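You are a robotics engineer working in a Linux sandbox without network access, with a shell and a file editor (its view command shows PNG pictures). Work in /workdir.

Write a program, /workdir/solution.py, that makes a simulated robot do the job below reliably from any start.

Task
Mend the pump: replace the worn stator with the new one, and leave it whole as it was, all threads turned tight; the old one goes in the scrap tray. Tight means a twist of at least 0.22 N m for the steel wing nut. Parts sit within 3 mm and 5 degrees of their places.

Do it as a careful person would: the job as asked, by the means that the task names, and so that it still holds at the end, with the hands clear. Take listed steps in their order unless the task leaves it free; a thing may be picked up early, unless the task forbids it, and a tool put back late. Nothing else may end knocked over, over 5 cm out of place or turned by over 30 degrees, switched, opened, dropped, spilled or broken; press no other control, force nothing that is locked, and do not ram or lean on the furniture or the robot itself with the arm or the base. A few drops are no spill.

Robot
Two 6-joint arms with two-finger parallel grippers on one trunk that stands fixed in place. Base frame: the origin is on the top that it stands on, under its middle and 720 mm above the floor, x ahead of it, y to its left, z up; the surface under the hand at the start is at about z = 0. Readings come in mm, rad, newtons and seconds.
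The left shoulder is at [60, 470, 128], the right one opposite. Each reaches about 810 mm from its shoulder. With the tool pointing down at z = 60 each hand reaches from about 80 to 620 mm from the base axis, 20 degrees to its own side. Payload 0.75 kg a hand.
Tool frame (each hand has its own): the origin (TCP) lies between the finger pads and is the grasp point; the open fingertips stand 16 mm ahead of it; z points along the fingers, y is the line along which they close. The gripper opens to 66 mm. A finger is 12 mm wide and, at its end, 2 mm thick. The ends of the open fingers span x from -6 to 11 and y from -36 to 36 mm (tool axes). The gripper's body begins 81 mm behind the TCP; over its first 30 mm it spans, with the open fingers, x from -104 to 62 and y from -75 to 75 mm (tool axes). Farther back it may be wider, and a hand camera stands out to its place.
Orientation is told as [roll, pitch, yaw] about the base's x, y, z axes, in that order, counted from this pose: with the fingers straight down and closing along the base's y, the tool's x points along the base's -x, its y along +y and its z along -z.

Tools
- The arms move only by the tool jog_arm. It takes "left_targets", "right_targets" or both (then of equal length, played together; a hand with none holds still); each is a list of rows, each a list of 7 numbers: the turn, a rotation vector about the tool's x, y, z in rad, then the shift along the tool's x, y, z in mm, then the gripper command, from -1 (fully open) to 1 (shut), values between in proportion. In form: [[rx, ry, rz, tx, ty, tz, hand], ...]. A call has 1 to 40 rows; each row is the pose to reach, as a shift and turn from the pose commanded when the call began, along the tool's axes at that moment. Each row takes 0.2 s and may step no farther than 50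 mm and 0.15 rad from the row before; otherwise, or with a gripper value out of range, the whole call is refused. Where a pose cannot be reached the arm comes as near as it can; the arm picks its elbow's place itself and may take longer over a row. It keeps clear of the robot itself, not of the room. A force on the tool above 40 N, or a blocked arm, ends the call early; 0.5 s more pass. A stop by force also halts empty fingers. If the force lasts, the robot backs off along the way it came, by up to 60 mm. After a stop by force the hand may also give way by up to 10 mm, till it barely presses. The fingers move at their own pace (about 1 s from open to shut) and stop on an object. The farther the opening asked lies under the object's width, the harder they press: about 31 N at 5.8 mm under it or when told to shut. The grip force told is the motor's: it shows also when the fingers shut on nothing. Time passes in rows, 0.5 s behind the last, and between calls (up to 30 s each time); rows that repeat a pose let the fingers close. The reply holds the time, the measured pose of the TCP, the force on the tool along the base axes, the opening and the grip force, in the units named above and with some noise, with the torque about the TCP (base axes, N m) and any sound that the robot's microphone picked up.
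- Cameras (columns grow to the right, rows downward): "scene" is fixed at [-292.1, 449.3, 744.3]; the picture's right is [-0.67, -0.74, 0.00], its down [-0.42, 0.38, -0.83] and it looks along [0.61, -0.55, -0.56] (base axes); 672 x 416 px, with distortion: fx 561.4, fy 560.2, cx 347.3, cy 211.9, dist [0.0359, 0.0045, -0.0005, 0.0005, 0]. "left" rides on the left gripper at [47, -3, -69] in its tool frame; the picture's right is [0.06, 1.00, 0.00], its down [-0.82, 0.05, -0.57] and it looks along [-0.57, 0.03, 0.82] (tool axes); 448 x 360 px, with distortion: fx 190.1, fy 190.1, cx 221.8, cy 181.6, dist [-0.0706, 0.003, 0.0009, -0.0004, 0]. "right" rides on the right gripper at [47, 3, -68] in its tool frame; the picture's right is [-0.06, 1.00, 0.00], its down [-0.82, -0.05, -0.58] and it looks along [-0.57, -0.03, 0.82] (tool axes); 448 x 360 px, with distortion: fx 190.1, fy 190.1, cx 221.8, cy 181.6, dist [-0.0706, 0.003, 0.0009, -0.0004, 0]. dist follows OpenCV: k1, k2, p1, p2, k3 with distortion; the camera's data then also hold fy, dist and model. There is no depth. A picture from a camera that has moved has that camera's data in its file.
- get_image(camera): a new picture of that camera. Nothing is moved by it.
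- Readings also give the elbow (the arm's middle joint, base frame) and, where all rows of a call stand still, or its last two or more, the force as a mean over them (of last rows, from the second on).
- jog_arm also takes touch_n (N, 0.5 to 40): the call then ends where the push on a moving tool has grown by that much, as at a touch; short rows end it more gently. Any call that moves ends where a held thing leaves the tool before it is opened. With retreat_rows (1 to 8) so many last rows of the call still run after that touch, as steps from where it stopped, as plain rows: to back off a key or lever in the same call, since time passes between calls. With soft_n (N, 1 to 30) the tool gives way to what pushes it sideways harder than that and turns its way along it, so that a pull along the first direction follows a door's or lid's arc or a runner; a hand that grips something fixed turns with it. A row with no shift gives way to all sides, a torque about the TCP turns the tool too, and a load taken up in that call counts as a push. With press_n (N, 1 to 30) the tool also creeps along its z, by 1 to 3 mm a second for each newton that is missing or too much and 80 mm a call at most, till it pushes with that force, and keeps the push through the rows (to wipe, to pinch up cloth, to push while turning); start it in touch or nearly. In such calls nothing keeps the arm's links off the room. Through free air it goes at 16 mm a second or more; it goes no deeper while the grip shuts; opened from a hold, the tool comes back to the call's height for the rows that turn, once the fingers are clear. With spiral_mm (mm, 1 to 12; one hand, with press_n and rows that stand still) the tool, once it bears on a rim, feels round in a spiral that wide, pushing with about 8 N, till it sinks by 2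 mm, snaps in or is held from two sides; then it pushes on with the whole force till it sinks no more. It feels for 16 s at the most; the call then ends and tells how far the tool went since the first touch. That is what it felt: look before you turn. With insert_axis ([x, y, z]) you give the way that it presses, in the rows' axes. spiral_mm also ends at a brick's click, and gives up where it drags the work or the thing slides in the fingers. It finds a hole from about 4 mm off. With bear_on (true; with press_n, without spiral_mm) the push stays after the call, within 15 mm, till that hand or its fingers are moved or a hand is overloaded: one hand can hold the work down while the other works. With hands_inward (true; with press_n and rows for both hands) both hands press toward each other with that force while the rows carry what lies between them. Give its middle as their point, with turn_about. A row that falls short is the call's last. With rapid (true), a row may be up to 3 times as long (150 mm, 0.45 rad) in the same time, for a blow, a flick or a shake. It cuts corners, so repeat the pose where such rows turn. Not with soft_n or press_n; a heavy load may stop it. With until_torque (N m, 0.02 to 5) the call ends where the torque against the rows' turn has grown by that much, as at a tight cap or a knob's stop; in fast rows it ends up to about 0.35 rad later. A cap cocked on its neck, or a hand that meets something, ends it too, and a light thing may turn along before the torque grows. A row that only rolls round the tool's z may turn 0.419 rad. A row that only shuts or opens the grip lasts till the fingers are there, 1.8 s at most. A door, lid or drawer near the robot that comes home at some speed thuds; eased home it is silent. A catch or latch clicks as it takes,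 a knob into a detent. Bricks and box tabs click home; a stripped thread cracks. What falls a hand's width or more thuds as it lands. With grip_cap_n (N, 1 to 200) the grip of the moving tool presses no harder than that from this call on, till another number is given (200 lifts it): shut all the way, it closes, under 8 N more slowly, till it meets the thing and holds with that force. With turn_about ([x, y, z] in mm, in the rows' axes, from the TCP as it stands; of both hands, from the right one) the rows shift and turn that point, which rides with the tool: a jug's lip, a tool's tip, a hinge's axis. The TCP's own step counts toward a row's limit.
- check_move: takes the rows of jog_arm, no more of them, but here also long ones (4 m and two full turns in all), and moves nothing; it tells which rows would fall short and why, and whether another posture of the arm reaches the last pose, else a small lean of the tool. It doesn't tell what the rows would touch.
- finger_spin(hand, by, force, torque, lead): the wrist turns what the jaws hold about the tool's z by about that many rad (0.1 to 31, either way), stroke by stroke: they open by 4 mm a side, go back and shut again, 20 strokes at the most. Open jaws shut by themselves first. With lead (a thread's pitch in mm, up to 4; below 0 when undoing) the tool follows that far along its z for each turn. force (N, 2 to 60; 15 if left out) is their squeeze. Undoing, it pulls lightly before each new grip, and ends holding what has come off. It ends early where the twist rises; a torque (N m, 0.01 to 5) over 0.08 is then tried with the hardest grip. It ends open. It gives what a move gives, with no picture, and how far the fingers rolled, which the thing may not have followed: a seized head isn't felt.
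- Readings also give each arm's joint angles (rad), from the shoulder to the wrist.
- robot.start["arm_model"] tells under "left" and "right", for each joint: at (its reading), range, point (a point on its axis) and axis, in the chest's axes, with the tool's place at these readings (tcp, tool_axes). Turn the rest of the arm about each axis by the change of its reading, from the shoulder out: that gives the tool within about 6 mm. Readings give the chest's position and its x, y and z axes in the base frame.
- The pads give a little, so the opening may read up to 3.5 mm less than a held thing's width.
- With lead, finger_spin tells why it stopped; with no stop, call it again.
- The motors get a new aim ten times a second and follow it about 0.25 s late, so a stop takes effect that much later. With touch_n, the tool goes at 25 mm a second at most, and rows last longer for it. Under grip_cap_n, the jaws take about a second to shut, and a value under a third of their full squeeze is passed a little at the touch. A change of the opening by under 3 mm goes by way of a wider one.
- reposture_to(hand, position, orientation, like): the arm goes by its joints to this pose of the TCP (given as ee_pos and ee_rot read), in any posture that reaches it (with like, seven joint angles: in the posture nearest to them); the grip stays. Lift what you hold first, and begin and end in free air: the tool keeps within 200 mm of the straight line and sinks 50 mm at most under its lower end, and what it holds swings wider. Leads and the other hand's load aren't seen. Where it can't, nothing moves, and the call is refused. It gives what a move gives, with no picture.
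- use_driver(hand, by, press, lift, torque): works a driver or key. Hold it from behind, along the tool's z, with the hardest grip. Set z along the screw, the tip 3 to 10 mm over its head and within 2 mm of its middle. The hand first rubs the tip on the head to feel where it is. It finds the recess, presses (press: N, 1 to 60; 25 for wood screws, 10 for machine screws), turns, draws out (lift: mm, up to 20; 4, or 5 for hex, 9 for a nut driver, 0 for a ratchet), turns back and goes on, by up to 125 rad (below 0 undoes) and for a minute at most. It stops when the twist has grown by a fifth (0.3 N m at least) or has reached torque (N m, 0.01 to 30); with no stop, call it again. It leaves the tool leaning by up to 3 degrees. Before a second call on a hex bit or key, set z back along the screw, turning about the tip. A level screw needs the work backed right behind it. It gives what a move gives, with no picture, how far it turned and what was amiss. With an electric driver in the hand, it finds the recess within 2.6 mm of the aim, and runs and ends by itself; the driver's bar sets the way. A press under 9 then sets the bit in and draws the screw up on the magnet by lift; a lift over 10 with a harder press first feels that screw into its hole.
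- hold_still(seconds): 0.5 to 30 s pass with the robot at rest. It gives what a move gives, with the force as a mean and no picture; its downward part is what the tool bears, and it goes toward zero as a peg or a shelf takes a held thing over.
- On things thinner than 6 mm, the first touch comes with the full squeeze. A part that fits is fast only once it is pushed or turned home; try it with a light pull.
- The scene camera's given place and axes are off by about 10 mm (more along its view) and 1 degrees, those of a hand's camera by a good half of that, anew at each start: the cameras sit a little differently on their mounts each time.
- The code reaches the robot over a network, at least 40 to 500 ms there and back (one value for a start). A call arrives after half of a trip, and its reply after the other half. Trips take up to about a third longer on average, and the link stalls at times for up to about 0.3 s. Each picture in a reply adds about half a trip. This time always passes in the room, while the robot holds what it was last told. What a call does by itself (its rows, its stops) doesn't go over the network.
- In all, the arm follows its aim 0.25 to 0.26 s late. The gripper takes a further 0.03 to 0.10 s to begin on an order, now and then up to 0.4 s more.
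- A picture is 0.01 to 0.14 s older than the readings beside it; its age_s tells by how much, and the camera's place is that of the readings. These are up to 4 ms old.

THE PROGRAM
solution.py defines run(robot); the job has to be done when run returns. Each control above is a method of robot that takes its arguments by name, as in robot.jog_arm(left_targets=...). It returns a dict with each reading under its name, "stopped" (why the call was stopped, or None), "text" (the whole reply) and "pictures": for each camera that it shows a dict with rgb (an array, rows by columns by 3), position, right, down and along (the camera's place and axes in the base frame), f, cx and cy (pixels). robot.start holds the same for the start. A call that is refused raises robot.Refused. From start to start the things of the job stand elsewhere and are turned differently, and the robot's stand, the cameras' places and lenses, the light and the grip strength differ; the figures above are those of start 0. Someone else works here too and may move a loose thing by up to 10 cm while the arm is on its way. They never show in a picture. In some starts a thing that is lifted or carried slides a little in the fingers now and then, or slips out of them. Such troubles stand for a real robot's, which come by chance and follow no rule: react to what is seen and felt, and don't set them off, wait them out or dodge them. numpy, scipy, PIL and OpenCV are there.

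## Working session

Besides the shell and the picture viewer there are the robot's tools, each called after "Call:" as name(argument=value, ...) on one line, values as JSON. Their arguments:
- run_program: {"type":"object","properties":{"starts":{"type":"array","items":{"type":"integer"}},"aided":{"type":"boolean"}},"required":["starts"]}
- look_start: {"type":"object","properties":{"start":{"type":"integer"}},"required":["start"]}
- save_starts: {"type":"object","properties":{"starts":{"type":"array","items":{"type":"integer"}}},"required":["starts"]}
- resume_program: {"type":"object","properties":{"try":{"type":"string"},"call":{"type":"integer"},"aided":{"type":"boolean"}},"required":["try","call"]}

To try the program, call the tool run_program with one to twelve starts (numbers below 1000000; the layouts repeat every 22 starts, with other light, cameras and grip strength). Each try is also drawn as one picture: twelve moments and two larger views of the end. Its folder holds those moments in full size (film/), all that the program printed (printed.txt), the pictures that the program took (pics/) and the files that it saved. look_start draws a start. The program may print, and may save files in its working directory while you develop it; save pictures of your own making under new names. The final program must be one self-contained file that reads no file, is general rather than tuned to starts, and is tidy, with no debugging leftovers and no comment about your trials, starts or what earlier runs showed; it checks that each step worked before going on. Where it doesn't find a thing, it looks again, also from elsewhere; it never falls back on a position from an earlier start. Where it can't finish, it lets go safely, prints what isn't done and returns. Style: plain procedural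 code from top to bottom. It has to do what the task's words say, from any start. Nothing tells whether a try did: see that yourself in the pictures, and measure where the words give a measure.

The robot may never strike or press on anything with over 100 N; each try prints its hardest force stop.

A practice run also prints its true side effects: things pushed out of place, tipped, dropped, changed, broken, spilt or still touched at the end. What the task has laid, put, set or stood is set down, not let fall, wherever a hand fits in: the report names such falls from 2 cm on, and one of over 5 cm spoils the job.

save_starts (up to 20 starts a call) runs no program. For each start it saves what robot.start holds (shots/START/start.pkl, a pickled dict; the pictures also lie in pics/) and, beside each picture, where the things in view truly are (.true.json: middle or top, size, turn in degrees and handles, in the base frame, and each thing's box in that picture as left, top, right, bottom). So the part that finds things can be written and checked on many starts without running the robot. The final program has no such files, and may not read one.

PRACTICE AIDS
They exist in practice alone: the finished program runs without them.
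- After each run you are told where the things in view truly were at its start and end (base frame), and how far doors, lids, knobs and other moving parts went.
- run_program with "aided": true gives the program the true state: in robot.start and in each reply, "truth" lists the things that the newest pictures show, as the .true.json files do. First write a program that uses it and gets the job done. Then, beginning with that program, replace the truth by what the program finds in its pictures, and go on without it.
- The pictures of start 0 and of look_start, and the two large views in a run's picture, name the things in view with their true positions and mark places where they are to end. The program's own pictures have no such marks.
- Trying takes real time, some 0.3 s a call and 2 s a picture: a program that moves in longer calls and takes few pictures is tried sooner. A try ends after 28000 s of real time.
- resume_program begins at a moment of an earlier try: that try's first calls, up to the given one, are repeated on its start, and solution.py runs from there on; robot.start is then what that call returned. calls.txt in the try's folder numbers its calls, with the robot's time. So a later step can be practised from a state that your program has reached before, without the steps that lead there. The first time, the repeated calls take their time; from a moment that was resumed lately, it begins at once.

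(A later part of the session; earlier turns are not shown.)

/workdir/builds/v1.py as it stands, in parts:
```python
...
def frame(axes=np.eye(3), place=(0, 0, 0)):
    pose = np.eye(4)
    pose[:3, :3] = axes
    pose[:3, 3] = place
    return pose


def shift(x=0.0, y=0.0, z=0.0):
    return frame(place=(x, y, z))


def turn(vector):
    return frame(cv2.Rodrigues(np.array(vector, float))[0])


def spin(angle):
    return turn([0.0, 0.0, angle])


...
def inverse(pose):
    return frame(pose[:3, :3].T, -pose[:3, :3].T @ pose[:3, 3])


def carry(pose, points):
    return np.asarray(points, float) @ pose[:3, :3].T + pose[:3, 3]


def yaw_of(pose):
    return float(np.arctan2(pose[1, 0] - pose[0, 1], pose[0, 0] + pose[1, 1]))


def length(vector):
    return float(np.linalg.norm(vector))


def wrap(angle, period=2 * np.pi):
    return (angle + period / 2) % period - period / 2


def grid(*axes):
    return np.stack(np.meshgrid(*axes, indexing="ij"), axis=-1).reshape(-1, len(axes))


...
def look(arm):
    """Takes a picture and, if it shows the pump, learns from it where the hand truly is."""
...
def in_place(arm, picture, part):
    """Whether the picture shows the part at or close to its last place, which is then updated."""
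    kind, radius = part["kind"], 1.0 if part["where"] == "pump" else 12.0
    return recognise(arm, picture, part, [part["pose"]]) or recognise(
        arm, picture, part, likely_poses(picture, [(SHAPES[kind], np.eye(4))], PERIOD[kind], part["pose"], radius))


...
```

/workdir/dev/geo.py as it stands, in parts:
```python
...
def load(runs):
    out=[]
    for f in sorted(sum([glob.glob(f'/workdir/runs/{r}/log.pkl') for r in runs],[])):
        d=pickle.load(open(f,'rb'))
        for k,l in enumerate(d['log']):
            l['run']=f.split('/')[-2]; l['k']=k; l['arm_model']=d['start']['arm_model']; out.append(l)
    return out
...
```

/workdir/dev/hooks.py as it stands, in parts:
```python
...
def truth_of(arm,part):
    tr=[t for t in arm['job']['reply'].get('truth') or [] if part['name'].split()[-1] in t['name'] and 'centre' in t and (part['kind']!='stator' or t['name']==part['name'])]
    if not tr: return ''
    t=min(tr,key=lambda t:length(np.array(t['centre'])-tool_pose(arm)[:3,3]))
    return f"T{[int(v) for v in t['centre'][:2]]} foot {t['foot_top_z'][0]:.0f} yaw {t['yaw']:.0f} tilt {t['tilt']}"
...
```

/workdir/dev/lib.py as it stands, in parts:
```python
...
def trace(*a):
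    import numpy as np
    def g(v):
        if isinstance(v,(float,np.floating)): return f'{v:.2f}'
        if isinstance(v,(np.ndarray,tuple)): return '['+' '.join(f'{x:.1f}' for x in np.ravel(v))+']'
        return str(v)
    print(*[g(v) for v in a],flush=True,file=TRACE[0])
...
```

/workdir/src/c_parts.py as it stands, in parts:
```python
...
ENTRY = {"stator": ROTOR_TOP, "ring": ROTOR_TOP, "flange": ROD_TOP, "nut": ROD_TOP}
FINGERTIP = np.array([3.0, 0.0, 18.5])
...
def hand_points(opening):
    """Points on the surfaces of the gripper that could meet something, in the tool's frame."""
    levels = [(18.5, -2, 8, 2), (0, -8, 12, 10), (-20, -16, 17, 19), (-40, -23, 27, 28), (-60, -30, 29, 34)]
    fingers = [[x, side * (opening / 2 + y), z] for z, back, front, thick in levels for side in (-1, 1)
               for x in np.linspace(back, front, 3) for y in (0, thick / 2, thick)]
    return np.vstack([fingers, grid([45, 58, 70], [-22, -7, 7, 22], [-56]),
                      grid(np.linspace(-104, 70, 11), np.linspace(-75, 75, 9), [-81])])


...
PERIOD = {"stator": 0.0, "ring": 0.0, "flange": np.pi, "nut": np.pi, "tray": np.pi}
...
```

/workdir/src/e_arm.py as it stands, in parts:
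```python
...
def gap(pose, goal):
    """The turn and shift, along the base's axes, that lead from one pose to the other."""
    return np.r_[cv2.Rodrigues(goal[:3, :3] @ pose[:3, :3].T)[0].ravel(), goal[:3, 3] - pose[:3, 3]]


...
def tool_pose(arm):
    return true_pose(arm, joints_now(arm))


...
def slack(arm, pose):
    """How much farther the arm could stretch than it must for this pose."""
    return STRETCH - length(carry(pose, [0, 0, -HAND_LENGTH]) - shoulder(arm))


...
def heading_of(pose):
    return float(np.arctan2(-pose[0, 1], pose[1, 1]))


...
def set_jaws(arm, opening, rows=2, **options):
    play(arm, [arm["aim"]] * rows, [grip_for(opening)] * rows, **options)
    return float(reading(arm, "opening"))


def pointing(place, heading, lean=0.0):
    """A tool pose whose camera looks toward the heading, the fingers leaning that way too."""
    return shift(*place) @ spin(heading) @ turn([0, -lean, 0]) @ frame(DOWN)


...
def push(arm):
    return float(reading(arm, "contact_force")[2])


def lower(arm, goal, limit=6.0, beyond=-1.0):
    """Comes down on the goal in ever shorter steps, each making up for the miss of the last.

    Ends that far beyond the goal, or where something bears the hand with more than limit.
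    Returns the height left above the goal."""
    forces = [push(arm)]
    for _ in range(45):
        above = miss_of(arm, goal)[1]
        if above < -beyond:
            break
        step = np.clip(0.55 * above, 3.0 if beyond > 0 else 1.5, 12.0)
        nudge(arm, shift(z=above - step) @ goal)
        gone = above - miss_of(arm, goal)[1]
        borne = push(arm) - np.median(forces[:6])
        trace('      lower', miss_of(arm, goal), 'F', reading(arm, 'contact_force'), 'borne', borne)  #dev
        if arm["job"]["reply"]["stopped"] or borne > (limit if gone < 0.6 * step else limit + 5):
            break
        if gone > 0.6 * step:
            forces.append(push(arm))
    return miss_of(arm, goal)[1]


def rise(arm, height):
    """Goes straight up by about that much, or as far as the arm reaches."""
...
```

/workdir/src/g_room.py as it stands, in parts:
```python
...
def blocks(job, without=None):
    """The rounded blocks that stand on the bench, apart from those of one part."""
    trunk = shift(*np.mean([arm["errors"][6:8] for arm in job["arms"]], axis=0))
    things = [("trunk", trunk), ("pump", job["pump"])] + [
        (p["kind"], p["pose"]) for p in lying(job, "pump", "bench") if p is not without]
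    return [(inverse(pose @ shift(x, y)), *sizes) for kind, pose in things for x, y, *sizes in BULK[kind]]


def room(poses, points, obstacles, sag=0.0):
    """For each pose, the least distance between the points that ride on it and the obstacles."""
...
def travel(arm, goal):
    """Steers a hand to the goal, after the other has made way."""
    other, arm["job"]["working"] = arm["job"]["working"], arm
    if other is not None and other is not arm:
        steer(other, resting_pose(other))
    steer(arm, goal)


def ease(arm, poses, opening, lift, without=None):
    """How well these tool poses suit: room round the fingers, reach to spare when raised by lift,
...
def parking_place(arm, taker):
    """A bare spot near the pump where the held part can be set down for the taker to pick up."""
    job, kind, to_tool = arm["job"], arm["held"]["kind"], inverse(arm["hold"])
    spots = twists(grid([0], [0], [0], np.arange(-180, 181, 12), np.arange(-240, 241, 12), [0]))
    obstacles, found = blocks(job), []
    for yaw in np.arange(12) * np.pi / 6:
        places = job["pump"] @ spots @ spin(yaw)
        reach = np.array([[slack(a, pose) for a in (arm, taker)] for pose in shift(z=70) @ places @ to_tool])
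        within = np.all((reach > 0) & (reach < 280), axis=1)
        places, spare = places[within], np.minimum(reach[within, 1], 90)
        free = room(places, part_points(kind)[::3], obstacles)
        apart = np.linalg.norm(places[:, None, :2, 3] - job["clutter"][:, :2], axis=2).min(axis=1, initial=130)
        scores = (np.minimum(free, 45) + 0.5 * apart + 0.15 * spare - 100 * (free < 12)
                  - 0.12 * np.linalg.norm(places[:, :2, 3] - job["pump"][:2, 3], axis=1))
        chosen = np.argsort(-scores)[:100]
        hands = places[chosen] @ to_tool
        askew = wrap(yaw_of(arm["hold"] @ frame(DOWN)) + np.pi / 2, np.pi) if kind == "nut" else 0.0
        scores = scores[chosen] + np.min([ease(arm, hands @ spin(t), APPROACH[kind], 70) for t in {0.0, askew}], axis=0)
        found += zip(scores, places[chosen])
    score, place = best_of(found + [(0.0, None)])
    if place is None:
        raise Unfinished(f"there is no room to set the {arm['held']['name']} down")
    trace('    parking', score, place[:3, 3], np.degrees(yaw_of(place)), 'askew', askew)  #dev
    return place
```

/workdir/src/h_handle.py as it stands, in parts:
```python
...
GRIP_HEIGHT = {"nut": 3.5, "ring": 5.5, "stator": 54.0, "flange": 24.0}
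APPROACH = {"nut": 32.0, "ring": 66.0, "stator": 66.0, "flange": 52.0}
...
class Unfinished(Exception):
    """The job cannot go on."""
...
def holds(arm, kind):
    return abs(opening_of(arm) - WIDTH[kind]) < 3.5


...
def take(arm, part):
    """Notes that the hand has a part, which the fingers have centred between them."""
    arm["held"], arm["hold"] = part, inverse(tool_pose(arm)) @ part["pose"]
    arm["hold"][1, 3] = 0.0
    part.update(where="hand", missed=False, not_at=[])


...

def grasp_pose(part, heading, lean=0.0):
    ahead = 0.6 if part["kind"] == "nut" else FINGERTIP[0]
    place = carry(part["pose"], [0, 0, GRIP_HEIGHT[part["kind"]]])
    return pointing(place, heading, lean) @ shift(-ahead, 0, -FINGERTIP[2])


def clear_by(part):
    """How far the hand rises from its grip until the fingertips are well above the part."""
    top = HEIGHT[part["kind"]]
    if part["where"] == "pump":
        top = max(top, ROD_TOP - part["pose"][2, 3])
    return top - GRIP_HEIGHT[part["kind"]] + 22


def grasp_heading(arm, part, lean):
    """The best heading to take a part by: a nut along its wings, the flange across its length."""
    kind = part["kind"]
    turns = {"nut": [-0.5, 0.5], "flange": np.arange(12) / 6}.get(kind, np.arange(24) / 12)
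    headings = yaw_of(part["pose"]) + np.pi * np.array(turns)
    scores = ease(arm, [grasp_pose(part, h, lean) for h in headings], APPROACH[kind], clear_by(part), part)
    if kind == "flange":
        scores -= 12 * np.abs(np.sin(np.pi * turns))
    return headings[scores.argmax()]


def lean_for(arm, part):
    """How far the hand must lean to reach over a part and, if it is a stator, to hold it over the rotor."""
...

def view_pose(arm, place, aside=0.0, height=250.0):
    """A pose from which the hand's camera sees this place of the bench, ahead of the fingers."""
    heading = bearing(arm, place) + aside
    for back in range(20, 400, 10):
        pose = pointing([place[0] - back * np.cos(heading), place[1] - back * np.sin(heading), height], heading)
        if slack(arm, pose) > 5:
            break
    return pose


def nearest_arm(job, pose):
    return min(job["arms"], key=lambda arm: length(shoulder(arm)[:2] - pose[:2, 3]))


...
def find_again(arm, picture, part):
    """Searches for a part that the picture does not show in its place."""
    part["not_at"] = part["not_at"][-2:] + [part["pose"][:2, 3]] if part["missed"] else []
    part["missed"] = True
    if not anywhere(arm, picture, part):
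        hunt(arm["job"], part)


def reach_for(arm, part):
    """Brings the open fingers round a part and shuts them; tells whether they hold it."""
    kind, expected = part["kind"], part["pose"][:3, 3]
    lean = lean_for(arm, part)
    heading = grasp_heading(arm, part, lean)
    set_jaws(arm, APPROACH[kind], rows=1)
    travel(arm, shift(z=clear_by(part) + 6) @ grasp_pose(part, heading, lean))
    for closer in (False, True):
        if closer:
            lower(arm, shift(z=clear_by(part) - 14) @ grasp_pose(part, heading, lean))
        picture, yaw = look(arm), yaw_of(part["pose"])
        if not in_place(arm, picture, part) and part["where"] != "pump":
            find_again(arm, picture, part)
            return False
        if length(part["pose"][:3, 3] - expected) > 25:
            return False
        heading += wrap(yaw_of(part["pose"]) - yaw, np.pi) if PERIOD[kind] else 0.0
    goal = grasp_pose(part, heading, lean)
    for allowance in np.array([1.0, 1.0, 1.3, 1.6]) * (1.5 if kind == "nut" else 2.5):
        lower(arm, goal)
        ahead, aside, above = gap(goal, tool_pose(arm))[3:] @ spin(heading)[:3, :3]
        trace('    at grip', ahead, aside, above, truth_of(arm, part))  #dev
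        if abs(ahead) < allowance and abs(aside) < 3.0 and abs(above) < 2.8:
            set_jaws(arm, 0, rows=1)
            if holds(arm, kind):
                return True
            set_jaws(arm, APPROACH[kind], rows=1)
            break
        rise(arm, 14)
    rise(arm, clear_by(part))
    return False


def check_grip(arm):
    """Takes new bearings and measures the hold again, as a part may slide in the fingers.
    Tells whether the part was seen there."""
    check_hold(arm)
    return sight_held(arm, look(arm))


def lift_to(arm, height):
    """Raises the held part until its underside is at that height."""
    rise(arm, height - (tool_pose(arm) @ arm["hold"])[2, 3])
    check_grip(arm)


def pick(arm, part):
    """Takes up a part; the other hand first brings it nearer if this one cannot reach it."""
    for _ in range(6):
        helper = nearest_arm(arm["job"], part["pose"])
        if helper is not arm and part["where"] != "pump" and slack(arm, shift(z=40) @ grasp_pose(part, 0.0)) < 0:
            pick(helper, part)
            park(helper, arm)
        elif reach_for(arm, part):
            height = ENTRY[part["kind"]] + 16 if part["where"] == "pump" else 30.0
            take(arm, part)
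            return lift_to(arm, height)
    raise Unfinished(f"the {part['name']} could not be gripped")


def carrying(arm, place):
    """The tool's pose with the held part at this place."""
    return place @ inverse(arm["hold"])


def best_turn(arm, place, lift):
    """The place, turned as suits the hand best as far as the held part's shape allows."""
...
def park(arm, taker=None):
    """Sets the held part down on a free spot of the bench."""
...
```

```bash
cd /workdir; cat src/j_job.py; cat dev/x2.py dev/hooks.py dev/lib.py dev/build.py; cat dev/mock.py
```

```text
# ---------------------------------------------------------------- the job

def new_part(name, kind, colour=None, where=None, rod=0.0):
    return {"name": name, "kind": kind, "colour": colour, "where": where, "rod": rod,
            "pose": None, "missed": False, "not_at": []}


def locate_pump(job):
    """Finds the pump with all cameras, moving the hands to other views if none shows it."""
    scene = [(SHAPES["pump"], np.eye(4))] + [
        (SHAPES[p["kind"]], shift(0, p["rod"], SEAT[p["kind"]])) for p in lying(job, "pump")]
    for offset in ([0, 0], [-60, -90], [80, -90], [0, 120]):
        for arm in job["arms"]:
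            move(arm, shift(offset[0], offset[1] * arm["side"], 20) @ resting_pose(arm))
        pictures = [hand_picture(arm) for arm in job["arms"]] + [photograph(job, "scene")]
        cameras = [find_pump(picture, scene) for picture in pictures]
        found = [k for k, camera in enumerate(cameras) if camera is not None]
        if found:
            break
    else:
        raise Unfinished("the pump is not to be found")
    yaws = [yaw_of(pictures[k]["camera"] @ inverse(cameras[k])) for k in found]
    yaw = np.average(yaws, weights=np.array([1, 1, 20])[found])
    places = [pictures[k]["camera"][:3, 3] - carry(spin(yaw), cameras[k][:3, 3]) for k in found]
    job["pump"] = shift(*np.average(places, axis=0, weights=np.array([3, 3, 1])[found])[:2]) @ spin(yaw)
    trace('pump', found, job['pump'][:3, 3], np.degrees(yaw))  #dev
    for part in lying(job, "pump"):
        part["pose"] = seat_of(job, part)
    for arm, camera in zip(job["arms"], cameras):
        if camera is not None:
            learn(arm, job["pump"] @ camera @ inverse(arm["mount"]))
        move(arm, resting_pose(arm))


def calibrate(arm):
    """Finds the hand camera's true place, against another background if the first is poor."""
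    found = [calibrate_mount(arm)]
    if found[0][0] < 0.8:
        move(arm, shift(z=20) @ resting_pose(arm) @ spin(-0.7 * arm["side"]))
        found.append(calibrate_mount(arm))
    match, arm["mount"] = best_of(found)
    trace('mount', arm['name'], *[m for m, _ in found], arm['mount'][:3, 3])  #dev
    if match < 0.6:
        raise Unfinished(f"the {arm['name']} camera does not see its fingers")


def survey(job):
    """Views the pump from all sides, to learn the arms' errors, the loose things and the free bench."""
    loose = [job["parts"]["new"], job["parts"]["tray"]]
    spots = carry(job["pump"], grid(np.arange(-240, 301, 12), np.arange(-360, 361, 12), [0]))
    free = np.zeros(len(spots), bool)
    pump = job["pump"][:3, 3]
    for arm in job["arms"][::-1]:
        for aside, back in ((0.0, 190), (0.9, 150), (-0.9, 150), (0.0, 110)):
            heading = bearing(arm, pump) + aside
            place = pump - back * np.array([np.cos(heading), np.sin(heading), 0])
            travel(arm, raised(arm, pointing(place + [0, 0, 150], heading), 265))
            picture = look(arm)
            in_view, plain = sampled(picture, bare(picture), spots)
            free[in_view] |= plain
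            for part in loose:
                if part["pose"] is None:
                    anywhere(arm, picture, part)
        if len(arm["fixes"]) < 3:
            raise Unfinished(f"the {arm['name']} hand does not see the pump")
    for part in loose:
        if part["pose"] is None:
            hunt(job, part)
    unknown = room([shift(*spot) for spot in spots], np.zeros((1, 3)), blocks(job)) > 35
    job["clutter"] = spots[unknown & ~free]


def transfer(arm, part, put):
    """Takes up a part and puts it somewhere; it is gripped anew, or found again, until that works."""
    for _ in range(5):
        try:
            if part["kind"] == "nut" and part["where"] == "pump":
                unscrew(arm, part)
            else:
                pick(arm, part)
            if put(arm):
                return
            if arm["held"]:
                park(arm)
        except Lost:
            recover(next(hand for hand in arm["job"]["arms"] if hand["held"]))
    raise Unfinished(f"the {part['name']} could not be put in its place")


def nut_arm(job, nut):
    return nearest_arm(job, seat_of(job, nut))


def tighten_in_turn(job, nuts):
    """Tightens the nuts by turns, until one is found to have stayed tight."""
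    for count, nut in enumerate(nuts * 4):
        if tighten(nut_arm(job, nut), nut) < LAG + 0.35 and count > 1:
            return
    raise Unfinished("the wing nuts do not stay tight")


def mend(job):
    parts, to_do = job["parts"], job["to_do"]
    nuts = [parts["left nut"], parts["right nut"]]
    for arm in job["arms"]:
        calibrate(arm)
    locate_pump(job)
    survey(job)
    tray_arm = nearest_arm(job, parts["tray"]["pose"])

    for nut in nuts:
        transfer(nut_arm(job, nut), nut, park)
    transfer(tray_arm, parts["flange"], park)
    transfer(tray_arm, parts["ring"], park)
    to_do.pop(0)
    transfer(tray_arm, parts["worn"], scrap)
    to_do.pop(0)
    transfer(nearest_arm(job, parts["new"]["pose"]), parts["new"], fit_on)
    to_do.pop(0)
    transfer(tray_arm, parts["ring"], fit_on)
    transfer(tray_arm, parts["flange"], fit_on)
    to_do.pop(0)
    for nut in nuts[::-1]:
        transfer(nut_arm(job, nut), nut, screw_on)
    tighten_in_turn(job, nuts)
    to_do.pop(0)


def withdraw(job):
    """Sets down what a hand still holds and takes the hands away from the work."""
    arm = job["working"]
    if arm is None:
        return
    try:
        if arm["held"]:
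            park(arm)
    except (Unfinished, Lost):
        if arm["held"] and holds(arm, arm["held"]["kind"]):
            lower(arm, shift(z=-(tool_pose(arm) @ arm["hold"])[2, 3]) @ tool_pose(arm), beyond=12.0)
    arm["held"] = None
    set_jaws(arm, min(opening_of(arm) + 18, 66), rows=1)
    rise(arm, 40)
    steer(arm, resting_pose(arm))


def new_job(robot):
    job = {"robot": robot, "reply": robot.start, "working": None, "clutter": np.zeros((0, 3))}
    job["arms"] = [new_arm(job, "left"), new_arm(job, "right")]
    job["parts"] = {"worn": new_part("worn stator", "stator", None, "pump"),
                    "ring": new_part("seal ring", "ring", "red", "pump"),
                    "flange": new_part("outlet flange", "flange", None, "pump"),
                    "left nut": new_part("left wing nut", "nut", None, "pump", ROD_Y),
                    "right nut": new_part("right wing nut", "nut", None, "pump", -ROD_Y),
                    "new": new_part("new stator", "stator", "yellow"),
                    "tray": new_part("scrap tray", "tray", "blue")}
    job["to_do"] = ["taking the pump apart", "putting the worn stator in the tray", "fitting the new stator",
                    "putting back the ring and the flange", "tightening the wing nuts"]
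    return job


def run(robot):
    job = new_job(robot)
    for step in (mend, withdraw):
        try:
            step(job)
        except (Unfinished, robot.Refused) as trouble:
            print(f"Stopped: {trouble}.")
            import traceback; traceback.print_exc(file=sys.stdout)  #dev
    print("Not done: " + "; ".join(job["to_do"]) + "." if job["to_do"] else "The pump is mended.")
import os
os.environ['OMP_NUM_THREADS']='1'; os.environ['OPENBLAS_NUM_THREADS']='1'
exec(open('/workdir/dev/lib.py').read())
exec(open('/workdir/dev/hooks.py').read())
PL=[]; STEP=[0]; FIRST=[0]
def keep_picture(arm,picture):
    PL.append(dict(t=arm['job']['reply']['time_s'],hand=arm['name'],camera=picture['camera'],mount=arm['mount'],opening=opening_of(arm),hold=arm['hold'] if arm['held'] else None,held=arm['held'] and arm['held']['name'],
       pump=arm['job']['pump'],parts={k:dict(p) for k,p in arm['job']['parts'].items()},pic={k:v for k,v in picture.items() if k in('rgb','f','fy','cx','cy','dist','camera','blind')}))
def truth_of(arm,part):
    tr=[t for t in arm['job']['reply'].get('truth') or [] if part['name'].split()[-1] in t['name'] and 'centre' in t and (part['kind']!='stator' or t['name']==part['name'])]
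    if not tr: return ''
    t=min(tr,key=lambda t:length(np.array(t['centre'])-tool_pose(arm)[:3,3]))
    return f"T{[int(v) for v in t['centre'][:2]]} foot {t['foot_top_z'][0]:.0f} yaw {t['yaw']:.0f} tilt {t['tilt']}"
def save(job,name):
    r=job.pop('robot'); rp=job['reply']; job['reply']={k:v for k,v in rp.items() if k!='pictures'}
    pickle.dump(job,open(name,'wb')); job['robot']=r; job['reply']=rp
def stepped(f):
    def g(a,*rest):
        job=a.get('job',a); STEP[0]+=1
        if STEP[0]<FIRST[0]: return
        save(job,f'state_{STEP[0]}.pkl'); trace('STEP',STEP[0],f.__name__,rest[0]['name'] if rest and isinstance(rest[0],dict) else '','time',job['reply']['time_s'])
        return f(a,*rest)
    return g
transfer=stepped(transfer); tighten_in_turn=stepped(tighten_in_turn)
_run=run
def drive(robot,resume=None):
    global new_job,calibrate,locate_pump,survey
    TRACE[0]=open('trace.txt','w')
    if resume:
        job=pickle.load(open(resume[0],'rb')); job['robot']=robot; FIRST[0]=resume[1]
        if 'left_ee_pos' in robot.start: job['reply']=robot.start
        job.setdefault('clutter',np.zeros((0,3))); job['to_do']=list('abcde')
        for p in job['parts'].values():
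            if p['where']=='tray': p['where']='bench'
        new_job=lambda r:job; calibrate=locate_pump=survey=lambda j:None
    try: _run(robot)
    except Exception as e:
        import traceback; traceback.print_exc(file=sys.stdout)
    pickle.dump(PL,open('pl.pkl','wb'))
_call=call
def call(job,tool,**a):
    r=_call(job,tool,**a)
    for l in r.get('text','').splitlines():
        if 'sound' in l.lower() or 'hear' in l.lower(): trace('!! SOUND',l[:200])
    if r.get('stopped') and 'torque grew' not in r['stopped']: trace('!! STOPPED',r['stopped'][:300])
    return r

def all_truth(job):  # ALLTRUTH
    return '; '.join(f"{t['name']} {[int(v) for v in t['centre']]} yaw {t['yaw']:.0f} tilt {t['tilt']}" for t in job['reply'].get('truth') or [] if 'centre' in t and 'mould' not in t['name'] and 'leaflet' not in t['name'])
_recover=recover
def recover(arm):
    trace('!! LOST',arm['held']['name'],'time',arm['job']['reply']['time_s'],'tool',tool_pose(arm)[:3,3],all_truth(arm['job']))
    save(arm['job'],f"lost_{int(arm['job']['reply']['time_s'])}.pkl")
    return _recover(arm)
_find_again=find_again
def find_again(arm,picture,part):
    trace('!! MISSING',part['name'],part['pose'][:3,3],all_truth(arm['job']))
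    return _find_again(arm,picture,part)
import glob,os,pickle,sys,json
TRACE=[sys.stdout]
def trace(*a):
    import numpy as np
    def g(v):
        if isinstance(v,(float,np.floating)): return f'{v:.2f}'
        if isinstance(v,(np.ndarray,tuple)): return '['+' '.join(f'{x:.1f}' for x in np.ravel(v))+']'
        return str(v)
    print(*[g(v) for v in a],flush=True,file=TRACE[0])
def keep_picture(arm,picture): pass
for _f in sorted(glob.glob('/workdir/src/*.py')):
    exec(compile(open(_f).read(),_f,'exec'))
np.set_printoptions(suppress=True,precision=2,linewidth=200)
sys.path.insert(0,'/workdir/dev')
from mont import mont
def draw(picture,scene,scale=3,crop=None,cols=((0,0,255),(255,0,0),(0,160,0),(255,0,255),(0,200,200),(255,255,0),(0,128,255))):
    im=cv2.resize(picture['rgb'][:,:,::-1].copy(),None,fx=scale,fy=scale,interpolation=cv2.INTER_CUBIC)
    seen=in_sight(picture,scene); allp=[]
    for k,((b,T),e) in enumerate(zip(scene,seen)):
        if not len(e): continue
        px=project(picture,carry(T,e[:,:3])); allp.append(px)
        for u,v in (px+0.5)*scale-0.5: cv2.circle(im,(int(round(u*16)),int(round(v*16))),16,cols[k%len(cols)],-1,cv2.LINE_AA,4)
    if crop and allp:
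        a=np.vstack(allp); c=(a.min(0)+a.max(0))/2*scale
        w,h=crop; x0=int(np.clip(c[0]-w/2,0,im.shape[1]-w)); y0=int(np.clip(c[1]-h/2,0,im.shape[0]-h))
        im=im[y0:y0+h,x0:x0+w]
    return im
def loadpic(path):
    d=json.load(open(path[:-4]+'.json')); d['rgb']=cv2.imread(path)[:,:,::-1].copy(); return d
# builds the single-file program: python3 dev/build.py out.py
import glob,sys,re
head='''"""Mends the pump: takes it apart, scraps the worn stator, fits the new one and closes it again.

The bolted-down pump is the landmark. Its edges in the hand cameras' pictures tell where each hand
truly is, and the edges of the parts tell where those lie, on the bench, on the pump or in the
fingers. Every grip and every fit is checked, and is tried again if it has not worked.
"""

'''
parts=[]
for f in sorted(glob.glob('/workdir/src/*.py')):
    parts.append(''.join(l for l in open(f) if '#dev' not in l).strip('\n')+'\n')
s=head+'\n\n'.join(parts)
assert not re.search(r'trace|keep_picture|truth_of|pickle|open\(',s),re.search(r'.*(trace|keep_picture|truth_of|pickle|open\().*',s).group(0)
compile(s,'solution','exec')
open(sys.argv[1],'w').write(s)
print(len(s.splitlines()),'lines; longest',max(map(len,s.splitlines())),'; over 110:',sum(len(l)>110 for l in s.splitlines()))
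# kinematic stand-in for checking the planner and the code paths (no pictures, no contacts)
import os; os.environ['OPENBLAS_NUM_THREADS']='1'
exec(open('/workdir/dev/x2.py').read())
import time
class Robot:
    class Refused(Exception): pass
    def __init__(s,start): s.start=start; s.r={k:v for k,v in start.items() if k!='pictures'}; s.r['stopped']=None; s.r['text']=''; s.calls=0
    def jog_arm(s,left_targets=None,right_targets=None,**o):
        rows=left_targets or right_targets; arm=s.job['arms'][0 if left_targets else 1]; n=arm['name']; s.calls+=1
        prev=np.zeros(6); assert len(rows)<=40
        for r in rows:
            d=untwist(inverse(twist(prev))@twist(np.array(r[:6]))); pure=abs(r[0])+abs(r[1])<1e-9
            assert length(d[3:])<=50 and length(d[:3])<=(0.419 if pure else 0.15),(d,)
            prev=np.array(r[:6])
            q=motor_joints(arm,arm['aim']@twist(prev)); T=chain(arm,q)[0]
            s.r[n+'_joint angles']=[q[0],q[1],0,*q[2:]]; s.job['reply']=s.r
            miss=length(gap(T,arm['aim']@twist(prev))[3:])
            if miss>2 or abs(q[5])>2.97 or q[2]<0.2: print('!! reach',n,miss,q)
        s.r[n+'_ee_pos']=T[:3,3]; s.r[n+'_ee_rot']=Rotation.from_matrix(T[:3,:3]@DOWN.T).as_euler('xyz')
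        s.r[n+'_opening']=max(33*(1-rows[-1][6]),s.width); s.r['time_s']+=0.2*len(rows)+0.8
        s.r[n+'_contact_force']=[0,0,0]; s.r[n+'_wrist_torque']=[0,0,0.5]
        return s.r
def run_mock(s):
    global look,in_place,sight_held,recognise,reach_for,lower,held_fast
    d=pickle.load(open(f'/workdir/shots/{s}/start.pkl','rb')); R=Robot(d); job=new_job(R); R.job=job; R.width=0
    tr={e['name']:e for c in('scene','left','right') for e in json.load(open(f'/workdir/shots/{s}/pics/000_{c}.true.json'))['things']}
    job['pump']=shift(*tr['worn stator']['centre'][:2])
    for p in lying(job,'pump'): p['pose']=seat_of(job,p)
    job['parts']['new'].update(pose=shift(*tr['new stator']['centre'][:2]),where='bench')
    job['parts']['tray'].update(pose=shift(*(tr['scrap tray'].get('top') or tr['scrap tray']['centre'])[:2])@spin(np.radians(tr['scrap tray']['yaw'])),where='bench')
    for a in job['arms']: move(a,resting_pose(a))
    print('=== start',s,'pump',job['pump'][:2,3],'new',job['parts']['new']['pose'][:2,3],'tray',job['parts']['tray']['pose'][:2,3])
    global CUR; CUR=R
    job['clutter']=grid(np.arange(425,580,12),np.arange(-420,-175,12),[0]); STEP[0]=0; t=time.time()
    mend(job); withdraw(job); trace('   cpu',time.time()-t)
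    print('total',job['reply']['time_s'],R.calls)
_reach=reach_for; _lower=lower
look=lambda arm:None
in_place=lambda *a:True; sight_held=lambda *a:True; recognise=lambda *a:True
calibrate=locate_pump=survey=lambda j:None; anywhere=lambda *a:True; save=lambda *a:None
def tighten(arm,nut): grip_nut(arm,nut); leave_nut(arm,nut); return 0.1
def reach_for(arm,part):
    CUR.width=WIDTH[part['kind']]; ok=_reach(arm,part); lean=lean_for(arm,part)
    trace('  GRIP',part['name'],arm['name'],part['pose'][:3,3],'head',np.degrees(heading_of(tool_pose(arm))),'lean',lean,'wrist',wrist(arm),'room',room([tool_pose(arm)],hand_points(APPROACH[part['kind']]),blocks(arm['job'],part))[0],'slack',slack(arm,tool_pose(arm)))
    return ok
def lower(arm,goal,limit=6,beyond=-1): return _lower(arm,goal)
held_fast=lambda arm:arm['held'] is not None
_trace=trace
def trace(*a):
    if not str(a[0]).startswith(('      ','    stroke','    tst','    at','    seated','    enter','    set','    left')): _trace(*a)
for s in sys.argv[1:]: run_mock(int(s))
```

View /workdir/start0/pics/000_scene.png

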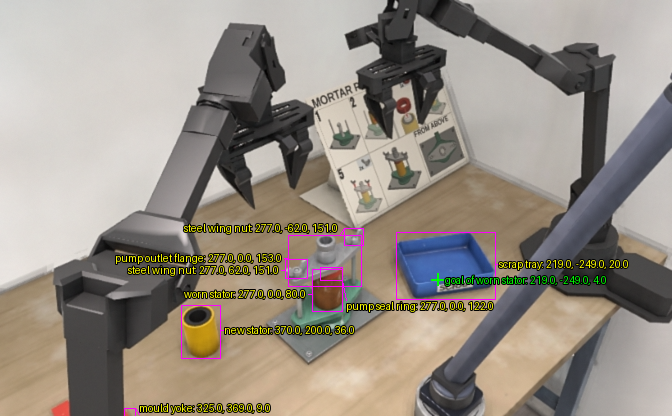

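```bash
cd /workdir; python3 - <<'E'
import json
for s in range(0,22):
    tr={e['name']:e for c in('scene','left','right') for e in json.load(open(f'shots/{s}/pics/000_{c}.true.json'))['things']}
    if s==0:
        for k,v in tr.items(): print(k,{a:b for a,b in v.items() if a not in('name','box','handles')})
    print(s,' | '.join(f"{k[:10]} {[int(x) for x in (v.get('centre') or v.get('top'))[:2]]} {v.get('yaw')}" for k,v in tr.items() if any(w in k for w in('new','tray','leaf','mould','worn'))))
E
cat dev/rep.py; cat dev/holds.py; ls runs | tail -20
```

```text
new stator {'centre': [370.0, 200.0, 36.0], 'size': [52.0, 52.0, 72.0], 'yaw': -101.0, 'tilt': 0, 'foot_top_z': [0.0, 72.0]}
pump seal ring {'centre': [277.0, 0.0, 122.0], 'size': [52.0, 52.0, 12.0], 'yaw': -90.0, 'tilt': 0, 'foot_top_z': [116.0, 128.0]}
pump outlet flange {'centre': [277.0, 0.0, 153.0], 'size': [151.0, 52.0, 51.0], 'yaw': -90.0, 'tilt': 0, 'foot_top_z': [128.0, 179.0]}
steel wing nut {'centre': [277.0, -62.0, 151.0], 'size': [40.0, 16.0, 23.0], 'yaw': -90.0, 'tilt': 0, 'foot_top_z': [140.0, 163.0]}
worn stator {'centre': [277.0, 0.0, 80.0], 'size': [52.0, 52.0, 72.0], 'yaw': -90.0, 'tilt': 0, 'foot_top_z': [44.0, 116.0]}
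scrap tray {'centre': [219.0, -249.0, 20.0], 'size': [160.0, 130.0, 40.0], 'yaw': -120.0, 'tilt': 0, 'foot_top_z': [0.0, 40.0]}
mould yoke {'centre': [325.0, 369.0, 9.0], 'size': [24.0, 152.0, 18.0], 'yaw': -90.0, 'tilt': 0, 'foot_top_z': [0.0, 18.0]}
0 new stator [370, 200] -101.0 | worn stato [277, 0] -90.0 | scrap tray [219, -249] -120.0 | mould yoke [325, 369] -90.0
1 new stator [244, 181] -68.0 | worn stato [277, -50] -90.0 | scrap tray [370, -260] -120.0 | mould part [242, 563] -90.0 | mould yoke [325, 375] -90.0
2 new stator [167, 153] -101.0 | worn stato [277, -50] -90.0 | scrap tray [315, -291] -54.0 | mould part [242, 563] -90.0 | mould yoke [325, 375] -90.0
3 new stator [214, 215] -106.0 | worn stato [277, 0] -90.0 | scrap tray [323, -268] -84.0 | mould yoke [325, 369] -90.0 | pump leafl [602, -398] -86.0
4 new stator [262, 150] -81.0 | worn stato [277, -50] -90.0 | scrap tray [232, -282] -64.0 | mould part [242, 563] -90.0 | mould yoke [325, 375] -90.0
5 new stator [313, 222] -106.0 | worn stato [277, 0] -90.0 | scrap tray [291, -244] -79.0 | mould yoke [325, 369] -90.0
6 new stator [282, 140] -91.0 | worn stato [277, -50] -90.0 | scrap tray [353, -284] -69.0 | mould part [242, 563] -90.0 | mould yoke [325, 375] -90.0
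7 new stator [381, 196] -122.0 | worn stato [277, 0] -90.0 | scrap tray [139, -174] -68.0 | mould yoke [325, 369] -90.0
8 new stator [175, 154] -96.0 | worn stato [277, -50] -90.0 | scrap tray [217, -263] -70.0 | mould part [242, 563] -90.0 | mould yoke [325, 375] -90.0
9 new stator [206, 192] -68.0 | worn stato [277, 0] -90.0 | scrap tray [302, -259] -101.0 | mould yoke [325, 369] -90.0
10 new stator [195, 204] -72.0 | worn stato [277, 0] -90.0 | scrap tray [194, -210] -90.0 | mould yoke [325, 425] -90.0
11 new stator [327, 141] -100.0 | worn stato [277, -50] -90.0 | scrap tray [388, -266] -126.0 | mould part [242, 563] -90.0 | mould yoke [325, 319] -90.0
12 new stator [246, 175] -125.0 | worn stato [277, -50] -90.0 | scrap tray [289, -288] -54.0 | mould part [242, 563] -90.0 | mould yoke [325, 375] -90.0
13 new stator [365, 143] -112.0 | worn stato [277, -50] -90.0 | scrap tray [183, -269] -118.0 | mould part [242, 563] -90.0 | mould yoke [325, 375] -90.0
14 new stator [292, 175] -123.0 | worn stato [277, -50] -90.0 | scrap tray [133, -196] -71.0 | mould part [242, 563] -90.0 | mould yoke [325, 375] -90.0
15 new stator [286, 219] -96.0 | worn stato [277, 0] -90.0 | scrap tray [201, -197] -102.0 | mould yoke [325, 425] -90.0
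16 new stator [337, 147] -79.0 | worn stato [277, -50] -90.0 | scrap tray [274, -278] -95.0 | mould part [242, 563] -90.0
17 new stator [202, 159] -111.0 | worn stato [277, -50] -90.0 | scrap tray [244, -314] -56.0 | mould yoke [325, 375] -90.0 | pump leafl [549, -422] -99.0
18 new stator [209, 222] -101.0 | worn stato [277, 0] -90.0 | scrap tray [314, -266] -63.0 | mould yoke [325, 369] -90.0
19 new stator [315, 184] -77.0 | worn stato [277, -50] -90.0 | scrap tray [180, -256] -120.0 | mould part [242, 563] -90.0 | mould yoke [325, 375] -90.0
20 new stator [168, 158] -126.0 | worn stato [277, -50] -90.0 | scrap tray [269, -323] -107.0 | mould part [242, 563] -90.0 | mould yoke [325, 375] -90.0
21 new stator [186, 158] -120.0 | worn stato [277, -50] -90.0 | scrap tray [262, -256] -85.0 | mould part [242, 563] -90.0
# anomalies in traces: rep.py runs/026*
import sys,re,os
import numpy as np
for d in sys.argv[1:]:
    f=d+'/trace.txt' if os.path.exists(d+'/trace.txt') else d+'/printed.txt'
    L=open(f).read().splitlines(); print('==',d); step=''
    looks=[];rec=[];held=[];rooms=[];tq=[]
    for i,l in enumerate(L):
        w=l.split()
        if not w: continue
        if w[0]=='STEP': step=w[1]; continue
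        flag=False
        if w[0]=='!!' or 'slipped' in l or 'Stopped' in l: flag=True
        if w[0]=='mount' and float(w[2])<0.8: flag=True
        if w[0]=='look' and 'too little' not in l:
            looks.append(float(w[3])); flag=float(w[3])<0.62
        m=re.match(r'\s+recognise (.*?) (\d+) (\d\.\d\d)',l)
        if m:
            rec.append(float(m[3])); flag=float(m[3])<0.66 and step!=''
        m=re.match(r'\s+held (.*?) (True|False) (\d\.\d\d) \[(.*?)\] \[(.*?)\]',l)
        if m:
            held.append(float(m[3])); flag=float(m[3])<0.68 or np.abs(np.array(m[5].split(),float)).max()>3
        if w[0]=='travel':
            r=float(re.search(r'room (\S+)',l)[1]); rooms.append(r); flag=r<10
        if w[0]=='enter': flag=not l.strip().startswith('enter [0.0 0.0]') or ('enter' in ' '.join(L[i+1:i+25]))
        if l.strip().startswith('at grip'): flag=abs(float(w[2]))>2.5 or abs(float(w[3]))>3 or abs(float(w[4]))>2.8
        if l.strip().startswith('set down'): flag=abs(float(w[2]))>3
        if w[0]=='tstroke': flag=abs(float(w[4])-14.3)>2
        if w[0]=='stroke': flag=abs(float(w[3])-14.3)>2
        if w[0]=='turned': tq.append(float(w[1]))
        if flag: print(f'  s{step}:{i}',l.strip()[:210])
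    print('  min look %.2f rec %.2f held %.2f room %.1f'%(min(looks+[9]),min([r for r in rec if r>0.6]+[9]),min(held+[9]),min(rooms+[99])),'turned',tq)
import sys,re,os
for d in sys.argv[1:]:
    f=d+'/trace.txt' if os.path.exists(d+'/trace.txt') else d+'/printed.txt'
    out=''
    for l in open(f):
        if l.startswith('STEP'): out+=' |'+l.split()[1]+':'
        m=re.match(r'\s+held (.*?) (True|False) (\d\.\d\d) \[(.*?)\] \[(.*?)\]',l)
        if m and float(m[3])>0.6: x,y,z=m[4].split(); out+=f' {float(z):.0f}'
        if l.startswith('!! LOST'): out+=' LOST'
        if l.startswith('!! MISS'): out+=' MOVED'
    print(d[5:],out)
020_start0
020_start2
021_start2
022_start2
023_start0
023_start5
024_start101
024_start102
025_start103
025_start104
025_start105
025_start106
026_start107
026_start108
026_start109
026_start110
026_start111
026_start112
026_start113
026_start114
```

```bash
cd /workdir; python3 - <<'E'
import re,glob,numpy as np
for d in sorted(glob.glob('runs/026*')+glob.glob('runs/023*')):
    import os
    f=d+'/trace.txt' if os.path.exists(d+'/trace.txt') else d+'/printed.txt'
    base=[];air=[]
    for l in open(f):
        m=re.match(r'\s+lower \[(\S+) (\S+)\] F \[(\S+) (\S+) (\S+)\] borne (\S+)',l)
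        if m:
            base.append(float(m[5])-float(m[6]))
            if float(m[2])>8: air.append(float(m[5]))
    print(d,len(base),'baseline',np.percentile(base,[0,50,99,100]).round(1),'air',np.percentile(air,[0,50,99,100]).round(1))
E
python3 dev/holds.py runs/026*; grep -h "at grip" runs/026*/trace.txt | awk '{print $3,$4,$5}' | python3 -c "
import sys,numpy as np
a=np.loadtxt(sys.stdin); print(len(a),np.percentile(a,[0,5,50,95,100],axis=0))"
```

```text
runs/023_start0 235 baseline [-4.2  0.6  1.8  2. ] air [-4.   0.5  1.9  1.9]
runs/023_start5 238 baseline [-2.6  0.6  1.6  1.9] air [-3.3  0.4  1.8  1.8]
runs/026_start107 229 baseline [-4.9  0.5  1.8  2. ] air [-3.4  0.4  1.7  1.8]
runs/026_start108 231 baseline [-2.4  0.5  2.2  2.4] air [-3.1  0.4  2.   2.5]
runs/026_start109 244 baseline [-2.9  0.5  1.8  1.9] air [-3.6  0.4  1.8  1.9]
runs/026_start110 256 baseline [-4.3  0.7  1.9  9.4] air [-3.2  0.8 15.9 20. ]
runs/026_start111 230 baseline [-3.   0.5  1.5  2.1] air [-3.4  0.4  1.6  1.6]
runs/026_start112 248 baseline [-2.6  0.4  1.8  2.3] air [-3.5  0.7  2.   2.1]
runs/026_start113 277 baseline [-4.7  0.6  1.6  2. ] air [-3.   0.5  1.6  1.6]
runs/026_start114 260 baseline [-5.1  0.5  1.7  2.2] air [-3.1  0.4  1.9  2.1]
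026_start107  |1: 21 21 |2: 18 18 |3: 42 42 |4: 24 24 |5: 72 72 |6: 71 71 71 |7: 24 24 24 |8: 43 43 43 |9: 21 21 21 |10: 20 20 21 |11:
026_start108  |1: 18 17 |2: 23 24 |3: 42 42 |4: 21 22 |5: 70 71 |6: 70 70 70 |7: 22 22 22 |8: 58 58 58 |9: 23 23 23 |10: 18 19 19 |11:
026_start109  |1: 19 18 |2: 21 23 |3: 43 43 |4: 23 23 |5: 72 72 |6: 70 70 70 |7: 25 25 25 |8: 43 43 43 |9: 21 22 22 |10: 22 22 22 |11:
026_start110  |1: 20 20 |2: 21 21 |3: 41 41 |4: 24 24 |5: 70 70 |6: 72 72 72 |7: 24 24 24 |8: 42 42 42 |9: MOVED 21 22 23 |10: 22 22 22 |11:
026_start111  |1: 20 19 |2: 20 21 |3: 43 44 |4: 22 22 |5: 71 71 |6: 70 70 70 |7: 23 23 23 |8: 41 40 40 |9: 21 21 21 |10: MOVED 22 22 22 |11:
026_start112  |1: 19 20 |2: 20 20 |3: 42 42 |4: 22 22 |5: 72 72 |6: 69 69 69 |7: 24 24 24 |8: 42 42 42 |9: 20 21 20 |10: 20 20 22 |11:
026_start113  |1: 20 19 |2: 20 21 |3: 40 40 |4: 24 24 |5: 69 74 |6: 70 70 70 |7: 21 21 21 |8: 41 41 41 |9: 23 23 23 |10: 21 21 21 |11:
026_start114  |1: 20 18 |2: 21 21 |3: 43 42 |4: 22 23 |5: 72 72 |6: 71 71 71 |7: 23 23 23 |8: MOVED 40 40 40 |9: 24 24 25 |10: 21 22 22 |11:grep: runs/026*/trace.txt: No such file or directory
<string>:3: UserWarning: loadtxt: input contained no data: "<_io.TextIOWrapper name='<stdin>' mode='r' encoding='utf-8'>"
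Traceback (most recent call last):
  File "<string>", line 3, in <module>
    a=np.loadtxt(sys.stdin); print(len(a),np.percentile(a,[0,5,50,95,100],axis=0))
                                          ~~~~~~~~~~~~~^^^^^^^^^^^^^^^^^^^^^^^^^^
IndexError: index -1 is out of bounds for axis 0 with size 0
```

```bash
cd /workdir; ls runs/025_start103; cat runs/025_start103/printed.txt | head; grep -n "" runs/025_start103/calls.txt | awk 'NR%60==1' | cut -c1-150 | head -30
```

```text
calls.txt
film
film.png
pics
printed.txt
solution.py
The new stator has slipped from the fingers.
The pump is mended.
1:1 1.8 s jog_arm
61:61 122.9 s jog_arm
121:121 272.5 s jog_arm
181:181 364.3 s get_image
241:241 435.0 s jog_arm
301:301 508.1 s jog_arm
361:361 585.7 s jog_arm
421:421 661.5 s jog_arm
481:481 759.5 s jog_arm
541:541 856.2 s jog_arm
601:601 988.0 s jog_arm
661:661 1069.0 s jog_arm
```

```bash
cd /workdir; cp -r src builds/src_v1; python3 - <<'E'
import re
def sub(f,a,b):
    s=open(f).read(); assert s.count(a)==1,(f,a,s.count(a)); open(f,'w').write(s.replace(a,b))
f='src/h_handle.py'
sub(f,'''    """Notes that the hand has a part, which the fingers have centred between them."""
    arm["held"], arm["hold"] = part, inverse(tool_pose(arm)) @ part["pose"]
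    arm["hold"][1, 3] = 0.0
    part.update(where="hand", missed=False, not_at=[])
''','''    """Notes that the hand has a part, which the fingers have centred and squared between them."""
    hold = inverse(tool_pose(arm)) @ part["pose"]
    squared = turn([-np.arcsin(hold[1, 2]), 0, 0]) @ hold
    arm["held"], arm["hold"] = part, frame(squared[:3, :3], hold[:3, 3] * [1, 0, 1])
    part.update(where="hand", missed=False, not_at=[], barred=[])
''')
sub(f,'''def grasp_pose(part, heading, lean=0.0):
    ahead = 0.6 if part["kind"] == "nut" else FINGERTIP[0]
    place = carry(part["pose"], [0, 0, GRIP_HEIGHT[part["kind"]]])
    return pointing(place, heading, lean) @ shift(-ahead, 0, -FINGERTIP[2])
''','''def grasp_pose(part, heading, lean=0.0, tilt=0.0):
    """The tool's pose for a grip that leans across the jaws' way and tilts along it."""
    ahead = 0.6 if part["kind"] == "nut" else FINGERTIP[0]
    height = max(GRIP_HEIGHT[part["kind"]], 2 + 7 * abs(lean) + 16 * abs(tilt))
    hand = pointing(carry(part["pose"], [0, 0, height]), heading, lean) @ turn([tilt, 0, 0])
    return hand @ shift(-ahead, 0, -FINGERTIP[2])
''')
sub(f,'''def grasp_heading(arm, part, lean):
    """The best heading to take a part by: a nut along its wings, the flange across its length."""
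    kind = part["kind"]
    turns = {"nut": [-0.5, 0.5], "flange": np.arange(12) / 6}.get(kind, np.arange(24) / 12)
    headings = yaw_of(part["pose"]) + np.pi * np.array(turns)
    scores = ease(arm, [grasp_pose(part, h, lean) for h in headings], APPROACH[kind], clear_by(part), part)
    if kind == "flange":
        scores -= 12 * np.abs(np.sin(np.pi * turns))
    return headings[scores.argmax()]


''','')
sub(f,'''def view_pose(arm, place''','''def plan_grasp(arm, part):
    """The best heading, lean and tilt to take a part by: a nut along its wings, the flange across
    its length, and all from straight above unless something stands too close."""
    kind, lean, loose = part["kind"], lean_for(arm, part), part["where"] != "pump"
    slants = [0.0, -0.17, 0.17, -0.34, 0.34] if loose else [0.0]
    if kind == "nut":
        turns = grid([-np.pi / 2, np.pi / 2], [0.0, -0.3, 0.3] if loose else [0.0]).sum(axis=1)
    else:
        turns = np.arange(24) * np.pi / 12
    grasps = grid(turns, slants, slants if kind == "nut" else [0.0])
    slant = np.hypot(grasps[:, 1], grasps[:, 2])
    costs = 8 * (slant > 0) + 10 * slant
    if PERIOD[kind]:
        costs += 12 * np.abs(np.cos(grasps[:, 0]) if kind == "nut" else np.sin(grasps[:, 0]))
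    grasps += [yaw_of(part["pose"]), lean, 0]
    for heading in part["barred"]:
        costs += 15 * (np.abs(wrap(grasps[:, 0] - heading)) < 0.5)
    scores = ease(arm, [grasp_pose(part, *grasp) for grasp in grasps], APPROACH[kind], clear_by(part), part)
    return grasps[np.argmax(scores - costs)]


def grasp_room(arm, part, grasp):
    return room([grasp_pose(part, *grasp)], hand_points(APPROACH[part["kind"]]), blocks(arm["job"], part))[0]


def view_pose(arm, place''')
s=open(f).read()
a=s.index('def reach_for'); b=s.index('def check_grip')
s=s[:a]+'''def reach_for(arm, part):
    """Brings the open fingers round a part and shuts them; tells whether they hold it."""
    kind, expected, grasp = part["kind"], part["pose"][:3, 3], plan_grasp(arm, part)
    needed = min(grasp_room(arm, part, grasp) - 4, 8)
    trace('    grasp', part['name'], np.degrees(grasp), grasp_room(arm, part, grasp))  #dev
    set_jaws(arm, APPROACH[kind], rows=1)
    travel(arm, shift(z=clear_by(part) + 6) @ grasp_pose(part, *grasp))
    for closer in (False, True):
        if closer:
            lower(arm, shift(z=clear_by(part) - 14) @ grasp_pose(part, *grasp))
        picture, yaw = look(arm), yaw_of(part["pose"])
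        if not in_place(arm, picture, part) and part["where"] != "pump":
            find_again(arm, picture, part)
            return False
        grasp[0] += wrap(yaw_of(part["pose"]) - yaw, np.pi) if PERIOD[kind] else 0.0
        if length(part["pose"][:3, 3] - expected) > 25 or grasp_room(arm, part, grasp) < needed:
            return False
    goal = grasp_pose(part, *grasp)
    for allowance in np.array([1.0, 1.0, 1.3, 1.6]) * (1.5 if kind == "nut" else 2.5):
        lower(arm, goal)
        ahead, aside, above = gap(goal, tool_pose(arm))[3:] @ spin(grasp[0])[:3, :3]
        trace('    at grip', ahead, aside, above, truth_of(arm, part))  #dev
        if above > 10:
            part["barred"].append(grasp[0])
            break
        if abs(ahead) < allowance and abs(aside) < 3.0 and abs(above) < 2.8:
            set_jaws(arm, 0, rows=1)
            if holds(arm, kind):
                return True
            set_jaws(arm, APPROACH[kind], rows=1)
            break
        rise(arm, 14)
    rise(arm, clear_by(part))
    return False


'''+s[b:]
a=s.index('def pick'); b=s.index('def carrying')
s=s[:a]+'''def pick(arm, part):
    """Takes up a part. One that is out of this hand's reach, or that can only be taken aslant,
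    is first brought to a better place."""
    for _ in range(10):
        helper = nearest_arm(arm["job"], part["pose"])
        if helper is not arm and part["where"] != "pump" and slack(arm, shift(z=40) @ grasp_pose(part, 0.0)) < 0:
            pick(helper, part)
            park(helper, arm)
        elif reach_for(arm, part):
            take_up = ENTRY[part["kind"]] + 16 if part["where"] == "pump" else 30.0
            aslant = np.arccos(-tool_pose(arm)[2, 2]) > lean_for(arm, part) + 0.12
            take(arm, part)
            lift_to(arm, take_up)
            if not aslant:
                return
            park(arm)
    raise Unfinished(f"the {part['name']} could not be gripped")


'''+s[b:]
open(f,'w').write(s)
f='src/g_room.py'
sub(f,'''    obstacles, found = blocks(job), []
''','''    heading = np.pi / 2 * np.sign(heading_of(to_tool)) if kind == "nut" else heading_of(to_tool)
    grasps = [to_tool, grasp_pose(dict(arm["held"], pose=np.eye(4)), heading)]
    obstacles, found = blocks(job), []
''')
sub(f,'''        hands = places[chosen] @ to_tool
        askew = wrap(yaw_of(arm["hold"] @ frame(DOWN)) + np.pi / 2, np.pi) if kind == "nut" else 0.0
        scores = scores[chosen] + np.min([ease(arm, hands @ spin(t), APPROACH[kind], 70) for t in {0.0, askew}], axis=0)
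        found += zip(scores, places[chosen])
''','''        eases = [ease(arm, places[chosen] @ grasp, APPROACH[kind], 70) for grasp in grasps]
        found += zip(scores[chosen] + np.minimum(*eases), places[chosen])
''')
sub(f,", 'askew', askew)",")")
sub('src/c_parts.py','np.linspace(-104, 70, 11), np.linspace(-75, 75, 9)','np.linspace(-104, 70, 15), np.linspace(-75, 75, 13)')
sub('src/e_arm.py','borne = push(arm) - np.median(forces[:6])','borne = push(arm) - min(np.median(forces[:6]), 4.0)')
sub('src/j_job.py','"missed": False, "not_at": []}','"missed": False, "not_at": [], "barred": []}')
sub('dev/x2.py',"            if p['where']=='tray': p['where']='bench'\n","            p.setdefault('barred',[])\n")
E
python3 - <<'E'
exec(open('/workdir/dev/lib.py').read())
p=dict(kind='nut',pose=shift(200,0,0)@spin(0.3))
for g in [(0.3+np.pi/2,0,0.34),(0.3+np.pi/2,0.34,-0.34),(0.3-np.pi/2+0.3,-0.34,0.17)]:
    T=grasp_pose(p,*g); hold=inverse(T)@p['pose']; sq=turn([-np.arcsin(hold[1,2]),0,0])@hold
    print(hold[:3,2],sq[:3,2],hold[:3,3],np.degrees(heading_of(T)-g[0]),'lowest',carry(T,hand_points(32))[:,2].min(), np.degrees(heading_of(inverse(sq))))
E
```

```text
[ 0.   -0.33 -0.94] [ 0. -0. -1.] [ 0.6   2.48 25.51] 0.0 lowest 1.437232341465343 90.0
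[-0.33  0.31 -0.89] [-0.33  0.02 -0.94] [ 3.87 -3.09 27.23] 6.727899236131646 lowest 1.693058301991762 90.38561742894198
[ 0.33 -0.16 -0.93] [ 0.33 -0.01 -0.94] [-1.77  1.13 25.1 ] 3.2763402975345604 lowest 3.3619794800906817 -72.62365597509431Traceback (most recent call last):
  File "<stdin>", line 142, in <module>
  File "<stdin>", line 3, in sub
AssertionError: ('dev/x2.py', "            if p['where']=='tray': p['where']='bench'\n", 0)
```

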